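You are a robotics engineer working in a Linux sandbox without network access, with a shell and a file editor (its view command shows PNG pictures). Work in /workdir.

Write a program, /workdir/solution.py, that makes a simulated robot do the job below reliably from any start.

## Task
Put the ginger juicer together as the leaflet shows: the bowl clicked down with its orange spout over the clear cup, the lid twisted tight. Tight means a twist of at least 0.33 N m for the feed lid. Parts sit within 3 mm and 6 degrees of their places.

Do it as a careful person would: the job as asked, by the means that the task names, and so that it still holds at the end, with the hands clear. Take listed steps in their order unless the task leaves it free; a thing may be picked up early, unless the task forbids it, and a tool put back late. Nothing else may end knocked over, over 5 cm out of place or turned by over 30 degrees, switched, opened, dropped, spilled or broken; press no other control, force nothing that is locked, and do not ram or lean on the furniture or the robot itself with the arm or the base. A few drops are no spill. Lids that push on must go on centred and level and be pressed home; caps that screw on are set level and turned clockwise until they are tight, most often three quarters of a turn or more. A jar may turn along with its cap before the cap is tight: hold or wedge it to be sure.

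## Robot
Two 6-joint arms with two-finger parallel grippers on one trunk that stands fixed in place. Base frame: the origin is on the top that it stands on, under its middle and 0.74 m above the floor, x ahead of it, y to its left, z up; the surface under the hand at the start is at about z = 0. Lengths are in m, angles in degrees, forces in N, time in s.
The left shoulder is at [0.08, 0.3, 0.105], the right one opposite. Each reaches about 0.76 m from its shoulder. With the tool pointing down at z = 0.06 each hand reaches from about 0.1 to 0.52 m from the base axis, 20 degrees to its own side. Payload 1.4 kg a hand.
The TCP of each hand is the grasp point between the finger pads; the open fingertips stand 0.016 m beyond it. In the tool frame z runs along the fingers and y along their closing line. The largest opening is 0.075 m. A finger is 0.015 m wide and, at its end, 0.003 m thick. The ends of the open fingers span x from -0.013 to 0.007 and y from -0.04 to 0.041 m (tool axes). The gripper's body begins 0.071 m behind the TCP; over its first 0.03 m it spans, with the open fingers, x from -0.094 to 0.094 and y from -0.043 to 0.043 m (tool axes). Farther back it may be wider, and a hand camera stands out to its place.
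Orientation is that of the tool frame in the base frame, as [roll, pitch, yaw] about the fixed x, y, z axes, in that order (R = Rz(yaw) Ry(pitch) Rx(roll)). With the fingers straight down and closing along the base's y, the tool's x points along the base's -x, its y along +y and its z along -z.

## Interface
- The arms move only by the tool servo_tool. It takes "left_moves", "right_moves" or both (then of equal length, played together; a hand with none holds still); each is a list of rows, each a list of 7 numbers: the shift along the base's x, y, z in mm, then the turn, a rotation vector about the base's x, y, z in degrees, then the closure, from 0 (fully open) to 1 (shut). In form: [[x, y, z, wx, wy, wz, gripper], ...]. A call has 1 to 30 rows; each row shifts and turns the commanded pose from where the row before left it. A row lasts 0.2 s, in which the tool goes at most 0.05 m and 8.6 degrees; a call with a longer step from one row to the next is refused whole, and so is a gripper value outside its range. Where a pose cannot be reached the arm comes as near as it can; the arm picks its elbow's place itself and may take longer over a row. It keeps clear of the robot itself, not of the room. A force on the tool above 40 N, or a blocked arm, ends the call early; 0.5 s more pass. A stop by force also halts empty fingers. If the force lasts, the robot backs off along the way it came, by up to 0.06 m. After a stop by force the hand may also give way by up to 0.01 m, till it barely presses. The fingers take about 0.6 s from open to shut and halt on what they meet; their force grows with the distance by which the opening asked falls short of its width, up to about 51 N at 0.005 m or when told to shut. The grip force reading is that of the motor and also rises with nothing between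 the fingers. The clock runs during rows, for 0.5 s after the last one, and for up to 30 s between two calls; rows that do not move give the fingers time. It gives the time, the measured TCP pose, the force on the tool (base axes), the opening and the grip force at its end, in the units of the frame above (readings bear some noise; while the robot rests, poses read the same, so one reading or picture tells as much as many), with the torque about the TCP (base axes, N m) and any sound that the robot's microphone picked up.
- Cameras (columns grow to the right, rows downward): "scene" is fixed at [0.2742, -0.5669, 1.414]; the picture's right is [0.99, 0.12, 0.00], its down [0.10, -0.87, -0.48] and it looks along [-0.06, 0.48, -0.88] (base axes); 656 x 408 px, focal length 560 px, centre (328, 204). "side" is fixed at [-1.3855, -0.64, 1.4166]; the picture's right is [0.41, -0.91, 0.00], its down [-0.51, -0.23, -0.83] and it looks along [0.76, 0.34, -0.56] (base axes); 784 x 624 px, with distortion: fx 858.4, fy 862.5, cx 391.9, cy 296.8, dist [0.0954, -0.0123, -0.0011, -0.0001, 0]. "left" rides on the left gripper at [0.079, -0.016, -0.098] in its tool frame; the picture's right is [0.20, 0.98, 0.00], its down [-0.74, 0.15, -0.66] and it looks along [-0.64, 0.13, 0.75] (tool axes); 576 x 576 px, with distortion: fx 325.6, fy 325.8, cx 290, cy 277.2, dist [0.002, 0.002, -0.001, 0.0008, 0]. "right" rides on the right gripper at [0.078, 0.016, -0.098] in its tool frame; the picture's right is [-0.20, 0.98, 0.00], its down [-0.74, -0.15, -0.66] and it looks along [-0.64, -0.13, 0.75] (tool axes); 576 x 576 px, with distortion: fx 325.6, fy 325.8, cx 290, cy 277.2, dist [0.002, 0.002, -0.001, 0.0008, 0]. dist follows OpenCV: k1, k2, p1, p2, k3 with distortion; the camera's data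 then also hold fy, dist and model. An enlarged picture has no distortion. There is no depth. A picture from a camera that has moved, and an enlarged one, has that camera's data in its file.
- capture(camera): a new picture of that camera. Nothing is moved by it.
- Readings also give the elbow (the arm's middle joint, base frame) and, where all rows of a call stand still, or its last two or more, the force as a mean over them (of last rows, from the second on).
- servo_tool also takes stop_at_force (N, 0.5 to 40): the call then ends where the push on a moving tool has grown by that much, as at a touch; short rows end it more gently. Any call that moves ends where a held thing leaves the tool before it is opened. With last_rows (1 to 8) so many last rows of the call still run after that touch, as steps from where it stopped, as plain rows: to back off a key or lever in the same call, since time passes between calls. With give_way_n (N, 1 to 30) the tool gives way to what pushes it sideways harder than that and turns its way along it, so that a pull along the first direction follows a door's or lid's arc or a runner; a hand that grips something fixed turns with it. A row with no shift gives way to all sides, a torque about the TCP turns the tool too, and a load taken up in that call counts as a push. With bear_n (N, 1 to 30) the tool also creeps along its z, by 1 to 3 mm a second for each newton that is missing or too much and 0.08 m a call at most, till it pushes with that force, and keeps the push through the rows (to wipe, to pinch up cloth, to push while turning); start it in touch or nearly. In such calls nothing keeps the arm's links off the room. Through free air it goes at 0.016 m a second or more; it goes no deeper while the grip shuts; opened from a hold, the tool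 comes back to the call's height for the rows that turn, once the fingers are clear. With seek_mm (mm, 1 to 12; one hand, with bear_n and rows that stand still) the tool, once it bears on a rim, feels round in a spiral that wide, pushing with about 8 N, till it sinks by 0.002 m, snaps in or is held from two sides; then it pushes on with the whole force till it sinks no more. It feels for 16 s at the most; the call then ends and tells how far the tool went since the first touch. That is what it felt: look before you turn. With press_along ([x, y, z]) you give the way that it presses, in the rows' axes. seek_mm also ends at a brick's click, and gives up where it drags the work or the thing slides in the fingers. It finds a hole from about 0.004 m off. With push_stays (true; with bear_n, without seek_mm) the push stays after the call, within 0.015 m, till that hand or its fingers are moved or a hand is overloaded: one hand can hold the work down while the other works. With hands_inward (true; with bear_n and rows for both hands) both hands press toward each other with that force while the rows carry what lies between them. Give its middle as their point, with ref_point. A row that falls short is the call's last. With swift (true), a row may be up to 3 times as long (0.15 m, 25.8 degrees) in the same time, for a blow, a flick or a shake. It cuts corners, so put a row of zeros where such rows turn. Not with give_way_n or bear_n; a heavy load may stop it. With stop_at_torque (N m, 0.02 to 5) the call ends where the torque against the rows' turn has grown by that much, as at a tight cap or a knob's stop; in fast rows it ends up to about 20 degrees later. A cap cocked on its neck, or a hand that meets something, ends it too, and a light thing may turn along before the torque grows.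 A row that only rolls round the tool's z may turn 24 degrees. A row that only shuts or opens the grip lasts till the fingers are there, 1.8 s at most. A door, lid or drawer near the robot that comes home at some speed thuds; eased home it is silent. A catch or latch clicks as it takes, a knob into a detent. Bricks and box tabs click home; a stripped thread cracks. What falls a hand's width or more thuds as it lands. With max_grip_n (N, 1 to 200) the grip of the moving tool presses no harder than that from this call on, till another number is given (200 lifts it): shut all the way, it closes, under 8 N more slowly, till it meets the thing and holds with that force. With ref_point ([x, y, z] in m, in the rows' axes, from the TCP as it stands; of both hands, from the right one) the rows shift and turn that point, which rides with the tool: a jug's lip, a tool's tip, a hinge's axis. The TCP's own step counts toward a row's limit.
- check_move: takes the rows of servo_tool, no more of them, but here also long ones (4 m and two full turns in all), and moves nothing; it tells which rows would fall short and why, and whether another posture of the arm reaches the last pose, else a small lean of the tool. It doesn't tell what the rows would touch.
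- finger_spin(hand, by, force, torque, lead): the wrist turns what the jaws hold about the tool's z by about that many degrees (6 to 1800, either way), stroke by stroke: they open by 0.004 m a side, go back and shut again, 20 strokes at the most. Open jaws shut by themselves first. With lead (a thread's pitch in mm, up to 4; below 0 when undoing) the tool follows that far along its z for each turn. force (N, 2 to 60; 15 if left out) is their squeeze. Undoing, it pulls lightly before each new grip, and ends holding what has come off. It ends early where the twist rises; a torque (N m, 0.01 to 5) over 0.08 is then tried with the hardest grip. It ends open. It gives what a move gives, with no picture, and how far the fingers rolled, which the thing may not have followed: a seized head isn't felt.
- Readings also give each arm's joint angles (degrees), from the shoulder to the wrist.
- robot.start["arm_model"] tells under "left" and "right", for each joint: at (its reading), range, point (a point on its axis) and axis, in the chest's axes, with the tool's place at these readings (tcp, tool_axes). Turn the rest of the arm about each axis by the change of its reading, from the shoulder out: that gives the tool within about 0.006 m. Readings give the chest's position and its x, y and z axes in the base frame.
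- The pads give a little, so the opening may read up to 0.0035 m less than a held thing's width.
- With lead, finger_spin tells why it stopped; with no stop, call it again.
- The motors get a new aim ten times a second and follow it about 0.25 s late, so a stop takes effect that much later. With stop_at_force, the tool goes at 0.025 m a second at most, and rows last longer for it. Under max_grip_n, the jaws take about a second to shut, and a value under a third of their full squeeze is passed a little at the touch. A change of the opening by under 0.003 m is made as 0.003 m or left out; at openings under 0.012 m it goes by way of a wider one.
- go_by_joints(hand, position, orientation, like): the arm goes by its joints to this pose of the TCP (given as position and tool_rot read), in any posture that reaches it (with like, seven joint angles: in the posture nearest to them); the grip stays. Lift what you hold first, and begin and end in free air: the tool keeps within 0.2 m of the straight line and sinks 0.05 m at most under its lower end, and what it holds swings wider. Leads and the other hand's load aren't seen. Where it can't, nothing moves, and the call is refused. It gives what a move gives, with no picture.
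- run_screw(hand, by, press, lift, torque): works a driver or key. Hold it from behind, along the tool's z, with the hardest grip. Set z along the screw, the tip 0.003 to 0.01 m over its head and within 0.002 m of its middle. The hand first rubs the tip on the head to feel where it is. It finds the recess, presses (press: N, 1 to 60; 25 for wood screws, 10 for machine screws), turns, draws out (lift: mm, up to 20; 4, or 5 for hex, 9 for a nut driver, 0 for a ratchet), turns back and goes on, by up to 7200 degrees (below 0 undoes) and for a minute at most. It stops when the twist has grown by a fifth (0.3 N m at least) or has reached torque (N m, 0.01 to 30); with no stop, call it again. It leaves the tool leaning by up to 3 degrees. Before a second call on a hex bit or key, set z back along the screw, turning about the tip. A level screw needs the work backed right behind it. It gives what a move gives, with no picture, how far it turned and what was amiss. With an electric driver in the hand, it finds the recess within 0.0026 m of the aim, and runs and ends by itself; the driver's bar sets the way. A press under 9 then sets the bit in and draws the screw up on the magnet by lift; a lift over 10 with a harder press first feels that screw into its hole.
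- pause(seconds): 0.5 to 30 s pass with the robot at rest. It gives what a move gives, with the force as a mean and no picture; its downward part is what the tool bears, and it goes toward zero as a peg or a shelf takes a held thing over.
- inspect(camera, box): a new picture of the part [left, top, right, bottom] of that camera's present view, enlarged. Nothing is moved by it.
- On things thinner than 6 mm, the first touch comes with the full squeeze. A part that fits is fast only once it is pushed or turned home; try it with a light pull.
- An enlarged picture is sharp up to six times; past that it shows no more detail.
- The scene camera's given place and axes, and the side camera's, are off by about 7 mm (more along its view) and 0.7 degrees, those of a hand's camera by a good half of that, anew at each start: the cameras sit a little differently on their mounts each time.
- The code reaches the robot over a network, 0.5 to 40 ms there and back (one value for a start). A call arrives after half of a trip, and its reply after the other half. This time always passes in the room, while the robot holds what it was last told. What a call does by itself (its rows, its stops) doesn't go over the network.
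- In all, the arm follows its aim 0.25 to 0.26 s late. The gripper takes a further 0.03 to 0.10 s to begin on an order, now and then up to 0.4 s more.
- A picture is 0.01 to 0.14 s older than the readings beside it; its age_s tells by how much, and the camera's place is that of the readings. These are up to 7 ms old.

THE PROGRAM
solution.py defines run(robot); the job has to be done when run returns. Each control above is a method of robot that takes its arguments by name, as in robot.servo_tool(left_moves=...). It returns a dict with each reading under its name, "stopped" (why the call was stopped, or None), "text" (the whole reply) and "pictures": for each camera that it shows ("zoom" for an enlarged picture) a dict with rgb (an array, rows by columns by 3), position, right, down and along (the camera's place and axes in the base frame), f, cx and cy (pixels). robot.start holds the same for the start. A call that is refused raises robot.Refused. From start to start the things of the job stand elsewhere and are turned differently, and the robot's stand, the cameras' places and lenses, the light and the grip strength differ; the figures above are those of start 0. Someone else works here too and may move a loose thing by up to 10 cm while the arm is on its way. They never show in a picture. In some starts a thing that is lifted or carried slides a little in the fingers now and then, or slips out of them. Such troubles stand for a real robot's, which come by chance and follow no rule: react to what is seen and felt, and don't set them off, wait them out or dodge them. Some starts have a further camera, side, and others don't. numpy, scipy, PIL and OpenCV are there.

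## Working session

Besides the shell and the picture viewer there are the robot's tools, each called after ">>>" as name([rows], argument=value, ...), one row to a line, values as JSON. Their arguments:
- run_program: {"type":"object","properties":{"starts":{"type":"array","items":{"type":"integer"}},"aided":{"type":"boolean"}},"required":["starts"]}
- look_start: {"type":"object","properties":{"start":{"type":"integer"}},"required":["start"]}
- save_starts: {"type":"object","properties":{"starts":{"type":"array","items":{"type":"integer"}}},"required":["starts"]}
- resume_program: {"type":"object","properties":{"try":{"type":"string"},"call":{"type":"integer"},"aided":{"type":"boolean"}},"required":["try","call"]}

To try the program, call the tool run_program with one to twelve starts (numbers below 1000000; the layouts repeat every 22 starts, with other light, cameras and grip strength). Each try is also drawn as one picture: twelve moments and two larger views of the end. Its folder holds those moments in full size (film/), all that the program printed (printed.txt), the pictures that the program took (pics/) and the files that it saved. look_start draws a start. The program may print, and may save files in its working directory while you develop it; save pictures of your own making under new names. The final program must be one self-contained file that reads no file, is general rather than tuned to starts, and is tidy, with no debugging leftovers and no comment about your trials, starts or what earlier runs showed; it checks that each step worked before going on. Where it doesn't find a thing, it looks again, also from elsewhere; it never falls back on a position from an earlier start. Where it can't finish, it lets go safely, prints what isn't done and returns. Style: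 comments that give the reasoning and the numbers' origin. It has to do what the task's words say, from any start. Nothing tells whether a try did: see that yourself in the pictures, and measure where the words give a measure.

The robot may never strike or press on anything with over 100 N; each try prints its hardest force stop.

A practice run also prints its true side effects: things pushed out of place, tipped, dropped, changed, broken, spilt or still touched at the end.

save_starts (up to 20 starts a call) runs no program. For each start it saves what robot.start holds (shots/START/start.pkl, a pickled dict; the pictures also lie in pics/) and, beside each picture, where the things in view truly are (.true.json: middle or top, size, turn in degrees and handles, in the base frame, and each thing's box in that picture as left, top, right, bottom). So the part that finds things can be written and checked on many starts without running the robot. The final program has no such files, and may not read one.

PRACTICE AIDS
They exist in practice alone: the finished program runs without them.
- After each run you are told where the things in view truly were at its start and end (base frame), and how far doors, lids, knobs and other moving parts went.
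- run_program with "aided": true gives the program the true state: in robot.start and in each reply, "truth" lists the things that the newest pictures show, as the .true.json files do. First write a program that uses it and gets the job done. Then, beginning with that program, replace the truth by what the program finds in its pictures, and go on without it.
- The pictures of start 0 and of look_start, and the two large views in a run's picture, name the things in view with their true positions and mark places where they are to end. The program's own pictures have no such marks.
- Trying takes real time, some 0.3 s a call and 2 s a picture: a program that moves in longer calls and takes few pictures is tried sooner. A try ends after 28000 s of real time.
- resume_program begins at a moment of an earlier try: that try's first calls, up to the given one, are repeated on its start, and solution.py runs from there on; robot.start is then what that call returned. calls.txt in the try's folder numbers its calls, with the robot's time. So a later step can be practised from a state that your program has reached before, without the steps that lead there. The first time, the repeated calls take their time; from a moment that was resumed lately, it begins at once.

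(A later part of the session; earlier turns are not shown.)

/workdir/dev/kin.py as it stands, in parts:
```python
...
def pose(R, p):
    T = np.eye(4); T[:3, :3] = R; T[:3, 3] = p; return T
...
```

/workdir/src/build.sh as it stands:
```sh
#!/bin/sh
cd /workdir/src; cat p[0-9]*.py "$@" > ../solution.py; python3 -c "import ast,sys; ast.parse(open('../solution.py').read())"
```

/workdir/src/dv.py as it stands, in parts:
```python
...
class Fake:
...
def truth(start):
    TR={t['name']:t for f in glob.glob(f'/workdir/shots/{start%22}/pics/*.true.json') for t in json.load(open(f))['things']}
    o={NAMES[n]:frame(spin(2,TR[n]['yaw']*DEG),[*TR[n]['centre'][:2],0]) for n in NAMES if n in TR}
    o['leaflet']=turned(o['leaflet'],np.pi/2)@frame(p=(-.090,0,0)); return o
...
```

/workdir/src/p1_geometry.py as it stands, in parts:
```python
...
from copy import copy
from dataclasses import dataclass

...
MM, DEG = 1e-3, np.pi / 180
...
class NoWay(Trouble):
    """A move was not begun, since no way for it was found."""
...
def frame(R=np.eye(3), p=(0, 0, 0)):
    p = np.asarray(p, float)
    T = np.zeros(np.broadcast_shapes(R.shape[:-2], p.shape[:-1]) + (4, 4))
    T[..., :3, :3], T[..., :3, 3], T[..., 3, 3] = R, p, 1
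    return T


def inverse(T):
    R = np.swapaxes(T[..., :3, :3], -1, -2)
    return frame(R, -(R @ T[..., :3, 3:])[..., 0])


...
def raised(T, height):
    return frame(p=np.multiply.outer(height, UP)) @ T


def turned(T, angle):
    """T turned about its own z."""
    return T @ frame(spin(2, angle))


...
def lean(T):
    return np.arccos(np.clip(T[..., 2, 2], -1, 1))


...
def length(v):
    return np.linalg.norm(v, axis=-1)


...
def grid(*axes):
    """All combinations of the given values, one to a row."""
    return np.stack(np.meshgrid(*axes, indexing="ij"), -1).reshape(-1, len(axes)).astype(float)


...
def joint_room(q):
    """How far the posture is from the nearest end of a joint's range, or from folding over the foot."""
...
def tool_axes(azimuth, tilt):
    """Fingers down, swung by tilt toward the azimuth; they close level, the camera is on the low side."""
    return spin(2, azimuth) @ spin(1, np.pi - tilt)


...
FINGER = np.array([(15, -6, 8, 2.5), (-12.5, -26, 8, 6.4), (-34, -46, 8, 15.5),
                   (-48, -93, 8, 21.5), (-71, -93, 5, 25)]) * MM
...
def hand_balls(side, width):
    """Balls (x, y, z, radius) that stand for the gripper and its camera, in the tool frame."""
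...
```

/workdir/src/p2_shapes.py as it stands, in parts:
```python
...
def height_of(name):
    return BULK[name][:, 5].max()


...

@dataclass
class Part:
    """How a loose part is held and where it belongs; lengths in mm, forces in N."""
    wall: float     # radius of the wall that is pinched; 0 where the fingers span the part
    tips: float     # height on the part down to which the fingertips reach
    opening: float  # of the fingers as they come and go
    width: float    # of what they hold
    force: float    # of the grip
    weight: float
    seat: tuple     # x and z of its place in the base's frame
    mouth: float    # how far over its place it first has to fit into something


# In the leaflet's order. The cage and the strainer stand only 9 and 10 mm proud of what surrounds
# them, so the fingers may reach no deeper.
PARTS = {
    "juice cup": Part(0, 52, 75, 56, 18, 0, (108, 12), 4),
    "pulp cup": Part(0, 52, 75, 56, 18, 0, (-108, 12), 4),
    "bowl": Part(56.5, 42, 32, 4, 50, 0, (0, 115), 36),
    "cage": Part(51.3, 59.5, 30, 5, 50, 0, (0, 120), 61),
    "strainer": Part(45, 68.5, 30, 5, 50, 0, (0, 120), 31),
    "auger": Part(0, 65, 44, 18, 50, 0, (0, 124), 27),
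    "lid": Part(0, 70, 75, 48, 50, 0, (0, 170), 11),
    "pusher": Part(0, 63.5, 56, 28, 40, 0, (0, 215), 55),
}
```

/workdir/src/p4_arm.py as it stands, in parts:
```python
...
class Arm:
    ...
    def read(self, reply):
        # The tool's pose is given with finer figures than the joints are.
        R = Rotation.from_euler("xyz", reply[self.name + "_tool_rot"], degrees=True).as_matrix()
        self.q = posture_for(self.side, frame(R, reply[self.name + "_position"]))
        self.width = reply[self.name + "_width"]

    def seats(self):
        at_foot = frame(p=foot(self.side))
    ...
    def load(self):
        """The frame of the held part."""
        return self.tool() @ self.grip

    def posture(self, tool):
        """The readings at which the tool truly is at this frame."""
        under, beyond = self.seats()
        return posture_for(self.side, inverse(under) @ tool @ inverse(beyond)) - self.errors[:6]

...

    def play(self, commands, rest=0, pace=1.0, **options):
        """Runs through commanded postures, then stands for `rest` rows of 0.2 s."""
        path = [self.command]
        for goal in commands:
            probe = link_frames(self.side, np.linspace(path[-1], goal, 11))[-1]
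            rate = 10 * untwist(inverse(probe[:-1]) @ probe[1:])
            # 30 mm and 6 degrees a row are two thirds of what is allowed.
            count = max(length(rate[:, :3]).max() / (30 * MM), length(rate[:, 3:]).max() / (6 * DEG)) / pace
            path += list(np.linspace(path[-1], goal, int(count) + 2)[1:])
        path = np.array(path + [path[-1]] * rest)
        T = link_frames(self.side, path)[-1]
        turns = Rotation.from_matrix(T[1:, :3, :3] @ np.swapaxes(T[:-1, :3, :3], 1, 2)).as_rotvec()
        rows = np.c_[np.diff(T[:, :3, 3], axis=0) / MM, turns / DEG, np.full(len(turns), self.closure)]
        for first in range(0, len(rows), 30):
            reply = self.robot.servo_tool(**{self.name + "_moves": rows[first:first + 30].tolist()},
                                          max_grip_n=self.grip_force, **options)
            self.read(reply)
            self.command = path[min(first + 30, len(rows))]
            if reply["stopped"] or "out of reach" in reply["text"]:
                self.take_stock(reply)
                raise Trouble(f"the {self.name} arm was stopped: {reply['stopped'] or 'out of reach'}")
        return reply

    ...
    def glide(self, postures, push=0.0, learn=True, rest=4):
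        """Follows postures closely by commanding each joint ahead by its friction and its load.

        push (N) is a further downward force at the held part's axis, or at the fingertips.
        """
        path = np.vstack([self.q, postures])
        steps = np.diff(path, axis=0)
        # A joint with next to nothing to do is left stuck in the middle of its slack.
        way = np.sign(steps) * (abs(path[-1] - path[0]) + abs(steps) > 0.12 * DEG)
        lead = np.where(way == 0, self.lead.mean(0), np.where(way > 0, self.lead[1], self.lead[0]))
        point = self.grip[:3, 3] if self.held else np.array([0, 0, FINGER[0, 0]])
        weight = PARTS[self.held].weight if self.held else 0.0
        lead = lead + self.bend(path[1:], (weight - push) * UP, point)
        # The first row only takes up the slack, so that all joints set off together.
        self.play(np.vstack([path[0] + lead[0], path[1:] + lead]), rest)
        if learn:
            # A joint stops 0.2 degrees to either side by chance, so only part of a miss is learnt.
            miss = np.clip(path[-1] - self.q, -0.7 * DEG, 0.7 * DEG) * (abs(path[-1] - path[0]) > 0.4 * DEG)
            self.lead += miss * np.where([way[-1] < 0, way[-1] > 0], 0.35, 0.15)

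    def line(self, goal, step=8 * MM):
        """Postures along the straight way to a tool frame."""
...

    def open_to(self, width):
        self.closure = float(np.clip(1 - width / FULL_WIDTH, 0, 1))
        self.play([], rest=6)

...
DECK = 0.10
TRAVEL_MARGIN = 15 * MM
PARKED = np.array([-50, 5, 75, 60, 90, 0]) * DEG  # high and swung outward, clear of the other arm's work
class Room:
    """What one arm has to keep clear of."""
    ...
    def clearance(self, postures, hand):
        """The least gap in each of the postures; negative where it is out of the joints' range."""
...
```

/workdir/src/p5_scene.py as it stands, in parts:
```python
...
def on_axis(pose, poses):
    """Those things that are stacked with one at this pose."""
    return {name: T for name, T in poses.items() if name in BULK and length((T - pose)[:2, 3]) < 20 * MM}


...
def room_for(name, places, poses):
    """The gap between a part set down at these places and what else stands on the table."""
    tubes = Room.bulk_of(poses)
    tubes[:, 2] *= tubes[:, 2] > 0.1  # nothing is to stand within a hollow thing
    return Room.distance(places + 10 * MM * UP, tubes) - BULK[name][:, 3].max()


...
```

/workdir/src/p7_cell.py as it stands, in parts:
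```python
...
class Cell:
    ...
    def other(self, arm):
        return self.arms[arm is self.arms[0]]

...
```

```bash
cd /workdir/src; python3 - <<'E'
import re
s=open('p2_shapes.py').read()
i=s.index('@dataclass\nclass Part')
s=s[:i]+'''@dataclass
class Part:
    """How a loose part is held and where it belongs; lengths in mm, forces in N."""
    name: str
    wall: float     # radius of the wall that is pinched; 0 where the fingers span the part
    tips: float     # height on the part down to which the fingertips reach
    opening: float  # of the fingers as they come and go
    width: float    # what the opening reads with the part held
    force: float    # of the grip
    weight: float
    seat: tuple     # x and z of its place in the base's frame
    gates: tuple    # the heights over its place at which it has to fit into something, each with its play
    drop: float     # the height over its place at which it is let go


# In the leaflet's order. The cage and the strainer stand only 9 and 10 mm proud of what surrounds
# them, so the fingers may reach no deeper. The lid's seat is the start of its thread.
PARTS = {part.name: part for part in (
    Part("juice cup", 0, 52, 75, 54.5, 18, 0.3, (108, 12), ((4, 2.2),), 0.5),
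    Part("pulp cup", 0, 52, 75, 54.5, 18, 0.3, (-108, 12), ((4, 2.2),), 0.5),
    Part("bowl", 56.5, 42, 32, 3.5, 50, 1.2, (0, 115), ((36, 2.5), (12.5, 1.5)), 2.5),
    Part("cage", 51.3, 59.5, 30, 3.5, 50, 0.3, (0, 120), ((61, 1.2),), 3),
    Part("strainer", 45, 68.5, 30, 3.5, 50, 0.6, (0, 120), ((31, 2.0), (6, 1.5)), 3),
    Part("auger", 0, 65, 44, 17, 50, 2.0, (0, 124), ((27, 2.5),), 1),
    Part("lid", 0, 70, 75, 47.5, 50, 1.0, (0, 175), ((6, 2.0),), 7),
    Part("pusher", 0, 63.5, 56, 27, 40, 0.5, (0, 216.5), ((55, 2.2),), 1.5))}
# The bowl clicks only under a push through its middle: with the fingertips on its floor, astride the shaft.
BOWL_FLOOR = replace(PARTS["bowl"], wall=0, tips=5, opening=36)
'''
open('p2_shapes.py','w').write(s)
s=open('p1_geometry.py').read().replace('from dataclasses import dataclass','from dataclasses import dataclass, replace'); open('p1_geometry.py','w').write(s)
s=open('p4_arm.py').read()
s=s.replace('''        self.width = reply[self.name + "_width"]
''','''        self.width = reply[self.name + "_width"]
        self.force, self.moment = np.array(reply[self.name + "_wrist_force"]), np.array(reply[self.name + "_moment"])
''')
s=s.replace('''    def play(self, commands, rest=0, pace=1.0, **options):''','''    def play(self, commands, rest=0, pace=1.0):''')
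s=s.replace('''                                          max_grip_n=self.grip_force, **options)''','''                                          max_grip_n=self.grip_force)''')
s=s.replace('''        self.play(np.vstack([path[0] + lead[0], path[1:] + lead]), rest)
''','''        reply = self.play(np.vstack([path[0] + lead[0], path[1:] + lead]), rest)
''')
s=s.replace('''np.where([way[-1] < 0, way[-1] > 0], 0.35, 0.15)
''','''np.where([way[-1] < 0, way[-1] > 0], 0.35, 0.15)
        return reply
''')
s=s.replace('''    def open_to(self, width):''','''    def holds(self):
        """Whether the opening is still that of the held part; the pads give by up to 3.5 mm."""
        expected = PARTS[self.held].width * MM
        return max(expected - 3.5 * MM, 1.2 * MM) < self.width < expected + 4 * MM

    def open_to(self, width):''')
open('p4_arm.py','w').write(s)
E
cat > p6_plan.py <<'E'


# ---------------------------------------------------------------------------------------------
# Choosing an arm and a grip
# ---------------------------------------------------------------------------------------------

# The wrist cannot point the fingers straight down above z = 0.15, so all grips are tilted.
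TILTS = np.arange(15, 71, 5) * DEG
TURNS = np.arange(0, 360, 10) * DEG
FINGERTIP = np.array([FINGER[0, 2], 0, FINGER[0, 0]])  # the corner that is lowest in a tilted grip


def grips_for(part):
    """The part's frame in the tool's, for each tilt and side (rows) and each way round (columns).

    From one column to the next the hand goes clockwise round the part.
    """
    tilt, side = grid(TILTS, (-1, 1) if part.wall else (0,)).T
    R = tool_axes(0, tilt)
    # The pads' middle lies 2 mm beyond the fingertip's corner.
    tools = frame(R, np.c_[-2 + 0 * side, side * part.wall, part.tips + 0 * side] * MM - R @ FINGERTIP)
    return turned(inverse(tools)[:, None], TURNS)


def place_of(name, base):
    x, z = PARTS[name].seat
    return base @ frame(p=(x * MM, 0, z * MM))


def apart_from(name, poses):
    return {other: T for other, T in poses.items() if other != name}


def headroom(name, pose, poses):
    """How far a part has to be raised from this pose to be clear of all that is under and around it."""
    under = [T[2, 3] + height_of(other) for other, T in on_axis(pose, apart_from(name, poses)).items()]
    return max([DECK, *under]) + TRAVEL_MARGIN + 3 * MM - pose[2, 3]


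def rate_grips(arm, other, part, pose, grips, poses):
    """From 0 to 1: how freely the arm can hold the part at this pose and lift it. Below 0 it cannot."""
    poses = {**poses, part.name: pose}
    shape, tools = grips.shape[:-2], (pose @ inverse(grips)).reshape(-1, 4, 4)
    heights = np.array([0, 0.3, 1]) * headroom(part.name, pose, poses)
    postures = arm.posture(raised(tools[:, None], heights))
    merit = np.minimum(joint_room(postures).min(1) / (20 * DEG) - 0.1, 1.0)
    hand = hand_balls(arm.side, part.opening * MM)
    # By their design the fingertips fit between the part and what it sits in.
    apart = {thing: T for thing, T in poses.items() if thing not in on_axis(pose, poses)}
    for things, balls in ((apart, hand), (poses, hand[hand[:, 2] < -20 * MM])):
        good = np.flatnonzero(merit > 0)
        gaps = Room(arm, other, things).clearance(postures[good].reshape(-1, 6), balls).reshape(-1, len(heights))
        merit[good] = np.minimum(merit[good], (gaps.min(1) - 5 * MM) / (15 * MM))
    return merit.reshape(shape)


def rate_both(arms, part, pose, poses):
    """The merits of all grips at a pose: by arm, row and column."""
    return np.array([rate_grips(arm, other, part, pose, grips_for(part), poses) for arm, other in (arms, arms[::-1])])


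def within(merit, columns):
    """The least merit over that many columns to either side."""
    return np.min([np.roll(merit, k, -1) for k in range(-columns, columns + 1)], axis=0)


def carrying(part, taking, setting):
    """The merits of the grips for a carry, from those at its two ends."""
    if part.name != "bowl":  # all the others may end any way round
        setting = setting.max(-1, keepdims=True)
    # Of equally free grips the one is best that is least tilted and has the most to spare at both ends.
    merit = np.minimum(taking, setting)
    return merit + (merit > 0) * merit * (0.2 * (taking + setting) + 0.3 * np.cos(np.pi - lean(grips_for(part))))


def best_grip(arms, part, merit):
    k, row, column = np.unravel_index(merit.argmax(), merit.shape)
    return arms[k], grips_for(part)[row, column]


def free_places(name, poses):
    """Spots on the table near the juicer where a part could stand with room for the fingers, the roomiest first."""
    places = grid(np.arange(0.12, 0.46, 0.02), poses["base"][1, 3] + np.arange(-0.34, 0.35, 0.02), [0])
    gaps = room_for(name, places, apart_from(name, poses))
    kept = []
    while gaps.max() > (50 if name == "bowl" else 20) * MM:  # the bowl's spouts stand out by 42 mm
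        kept.append(places[gaps.argmax()])
        gaps[length(places - kept[-1]) < 0.06] = 0
    return frame(p=np.reshape(kept, (-1, 3)))


def plan(arms, part, poses):
    """The arm, the grip and the stopover (or None) for getting a part to its place.

    Where no grip serves both ends, the part is set down on the way and taken anew.
    """
    taking = rate_both(arms, part, poses[part.name], poses)
    setting = rate_both(arms, part, place_of(part.name, poses["base"]), poses)
    # The auger has to be turned by up to 26 degrees either way to meet its hexagon.
    setting = within(setting, 3 if part.name == "auger" else 0)
    best, stopover = carrying(part, taking, setting), None
    needed = best.max() + 0.2  # a stopover has to be worth its while
    for place in free_places(part.name, poses) if best.max() < 0.3 else ():
        between = rate_both(arms, part, place, poses)
        for k in range(len(TURNS) if part.name == "bowl" else 1):
            first = carrying(part, taking, np.roll(between, k, -1))
            merit = min(first.max(), carrying(part, np.roll(between, k, -1), setting).max())
            if merit > needed:
                best, stopover, needed = first, turned(place, TURNS[k]), merit
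        if needed > 0.8:
            break
    if best.max() <= 0:
        raise NoWay(f"no grip is free for the {part.name}")
    return *best_grip(arms, part, best), stopover
E
cat > t12.py <<'E'
from dv import *
st=pickle.load(open('../shots/0/start.pkl','rb')); cell=Cell(Fake(st))
for a in cell.arms: a.q=PARKED.copy()
for s in map(int,sys.argv[1:]) if sys.argv[1:] else range(20):
    P=truth(s); o=[]; t=time.time()
    for n,part in PARTS.items():
        for k in range(3):
            try: a,g,stop=plan(cell.arms,part,P)
            except NoWay as e: o.append('!!!'+n); break
            m=rate_grips(a,cell.other(a),part,P[n],g[None],P)[0]
            o.append(f"{n[:4]} {a.name[0]}{180-lean(g)/DEG:.0f} {m:+.2f}"+('' if stop is None else f'->{stop[:2,3]}'))
            if stop is None: break
            P[n]=stop
        P[n]=place_of(n,P['base'])
        if n=='bowl': m=rate_both(cell.arms,BOWL_FLOOR,P[n],P); a,g=best_grip(cell.arms,BOWL_FLOOR,m); o.append(f'PRESS {m.max():.2f} {180-lean(g)/DEG:.0f}')
        if n=='lid':
            m=rate_both(cell.arms,part,P[n],P); o.append('TWIST '+str([round(within(m,k).max(),2) for k in (4,5,6)]))
    print(f'{s:2d}',' '.join(o),round(time.time()-t,1),flush=True)
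E
./build.sh; python3 t12.py
```

```text
 0 juic r60 +0.80 pulp l35 +0.78 bowl l25 +0.70 PRESS 0.25 20 cage l40 +0.62 stra l40 +0.90 auge l50 +0.80 lid r55 +1.00 TWIST [np.float64(1.0), np.float64(0.4), np.float64(-0.74)] push l55 +0.94 2.5
 1 juic r40 +0.86 pulp l45 +0.95 bowl l30 +0.56->[0.44  0.205] bowl l30 +0.56 PRESS 0.25 20 cage l40 +0.82 stra l50 +0.57 auge r45 +1.00 lid r45 +1.00 TWIST [np.float64(1.0), np.float64(0.47), np.float64(-0.55)] push r55 +1.00 3.4
 2 juic r40 +0.80 pulp l35 +0.52 bowl l25 +0.70 PRESS 0.25 20 cage l35 +0.55 stra l40 +0.90 auge l50 +0.73 lid r55 +1.00 TWIST [np.float64(1.0), np.float64(0.4), np.float64(-0.74)] push r65 +0.83 2.6
 3 juic r30 +0.72 pulp l40 +0.86 bowl l25 +0.70 PRESS 0.25 20 cage l40 +0.87 stra l40 +0.90 auge r50 +1.00 lid r50 +1.00 TWIST [np.float64(1.0), np.float64(0.48), np.float64(-0.26)] push r60 +1.00 2.8
 4 !!!juice cup pulp l40 +0.82 bowl l25 +0.70 PRESS 0.25 20 cage l40 +0.90 stra l40 +0.90 auge l50 +0.60 lid l50 +1.00 TWIST [np.float64(1.0), np.float64(0.4), np.float64(-0.74)] push r65 +0.83 4.6
 5 juic r40 +0.86 pulp l50 +1.00 bowl l30 +0.56 PRESS 0.25 20 cage r40 +0.98 stra l55 +0.39 auge l50 +1.00 lid r45 +1.00 TWIST [np.float64(1.0), np.float64(0.47), np.float64(-0.55)] push r55 +1.00 2.5
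 6 juic r50 +0.96 pulp l35 +0.78 bowl l25 +0.70 PRESS 0.25 20 cage l40 +0.93 stra l40 +0.90 auge l55 +0.47 lid l50 +1.00 TWIST [np.float64(1.0), np.float64(0.4), np.float64(-0.74)] push l60 +1.00 2.4
 7 juic r50 +0.94 pulp l55 +0.99 bowl l25 +0.70->[0.44  0.385] bowl l30 +0.56 PRESS 0.25 20 cage l40 +0.98 stra l40 +0.90 auge r50 +1.00 lid r50 +1.00 TWIST [np.float64(1.0), np.float64(0.48), np.float64(-0.26)] push l55 +1.00 3.1
 8 juic r30 +0.72 pulp l45 +0.95 bowl l30 +0.56 PRESS 0.25 20 cage l40 +0.88 stra r40 +0.59 auge r45 +1.00 lid r45 +1.00 TWIST [np.float64(1.0), np.float64(0.47), np.float64(-0.55)] push r55 +1.00 2.5
 9 juic r45 +0.95 pulp l35 +0.78 bowl l25 +0.70 PRESS 0.25 20 cage l40 +0.98 stra l40 +0.90 auge l45 +0.60 lid l50 +1.00 TWIST [np.float64(1.0), np.float64(0.4), np.float64(-0.74)] push l60 +1.00 2.4
10 juic r30 +0.72 pulp r30 +0.72->[0.14  0.125] pulp l30 +0.67 bowl l25 +0.70 PRESS 0.25 20 cage l40 +0.98 stra l40 +0.90 auge r50 +1.00 lid r50 +1.00 TWIST [np.float64(1.0), np.float64(0.48), np.float64(-0.26)] push l55 +1.00 2.9
11 juic r50 +1.00 pulp l35 +0.78 bowl l25 +0.70 PRESS 0.25 20 cage l40 +0.76 stra l45 +0.74 auge r50 +1.00 lid r50 +1.00 TWIST [np.float64(1.0), np.float64(0.48), np.float64(-0.26)] push l55 +1.00 2.2
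12 juic r30 +0.57 pulp l50 +1.00 bowl l25 +0.70 PRESS 0.25 20 cage l40 +0.61 stra l40 +0.90 auge l45 +1.00 lid r55 +1.00 TWIST [np.float64(1.0), np.float64(0.4), np.float64(-0.74)] push r65 +0.83 2.5
13 juic r55 +0.95 pulp l40 +0.56 bowl l40 +0.24 PRESS 0.25 20 cage r40 +0.98 stra r35 +0.27 auge r45 +1.00 lid r45 +1.00 TWIST [np.float64(1.0), np.float64(0.47), np.float64(-0.55)] push r55 +1.00 2.5
14 juic r50 +1.00 pulp l35 +0.78 bowl l25 +0.70 PRESS 0.25 20 cage l40 +0.89 stra l45 +0.74 auge r50 +1.00 lid r50 +1.00 TWIST [np.float64(1.0), np.float64(0.48), np.float64(-0.26)] push r60 +1.00 2.4
15 juic r35 +0.78 pulp l45 +0.75 bowl l30 +0.56 PRESS 0.25 20 cage l40 +0.98 stra l50 +0.50 auge r45 +1.00 lid r45 +1.00 TWIST [np.float64(1.0), np.float64(0.47), np.float64(-0.55)] push r55 +1.00 2.5
16 juic r55 +1.00 pulp l50 +1.00 bowl l30 +0.56 PRESS 0.25 20 cage r45 +0.81 stra r45 +0.72 auge r45 +1.00 lid r45 +1.00 TWIST [np.float64(1.0), np.float64(0.47), np.float64(-0.55)] push r55 +1.00 2.4
17 !!!juice cup pulp l35 +0.68 bowl l25 +0.66->[0.44  0.485] bowl l25 +0.55 PRESS 0.25 20 cage l40 +0.79 stra l40 +0.90 auge l45 +0.69 lid r55 +1.00 TWIST [np.float64(1.0), np.float64(0.4), np.float64(-0.74)] push r65 +0.51 5.4
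18 juic r50 +0.14 pulp l45 +0.92 bowl l25 +0.70 PRESS 0.25 20 cage l40 +0.71 stra l40 +0.90 auge l45 +0.86 lid r55 +1.00 TWIST [np.float64(1.0), np.float64(0.4), np.float64(-0.74)] push l60 +1.00 4.3
19 juic r30 +0.58 pulp l45 +0.95 bowl l30 +0.56 PRESS 0.25 20 cage r40 +0.98 stra r40 +0.80 auge r45 +1.00 lid r45 +1.00 TWIST [np.float64(1.0), np.float64(0.47), np.float64(-0.55)] push r55 +1.00 2.4
```

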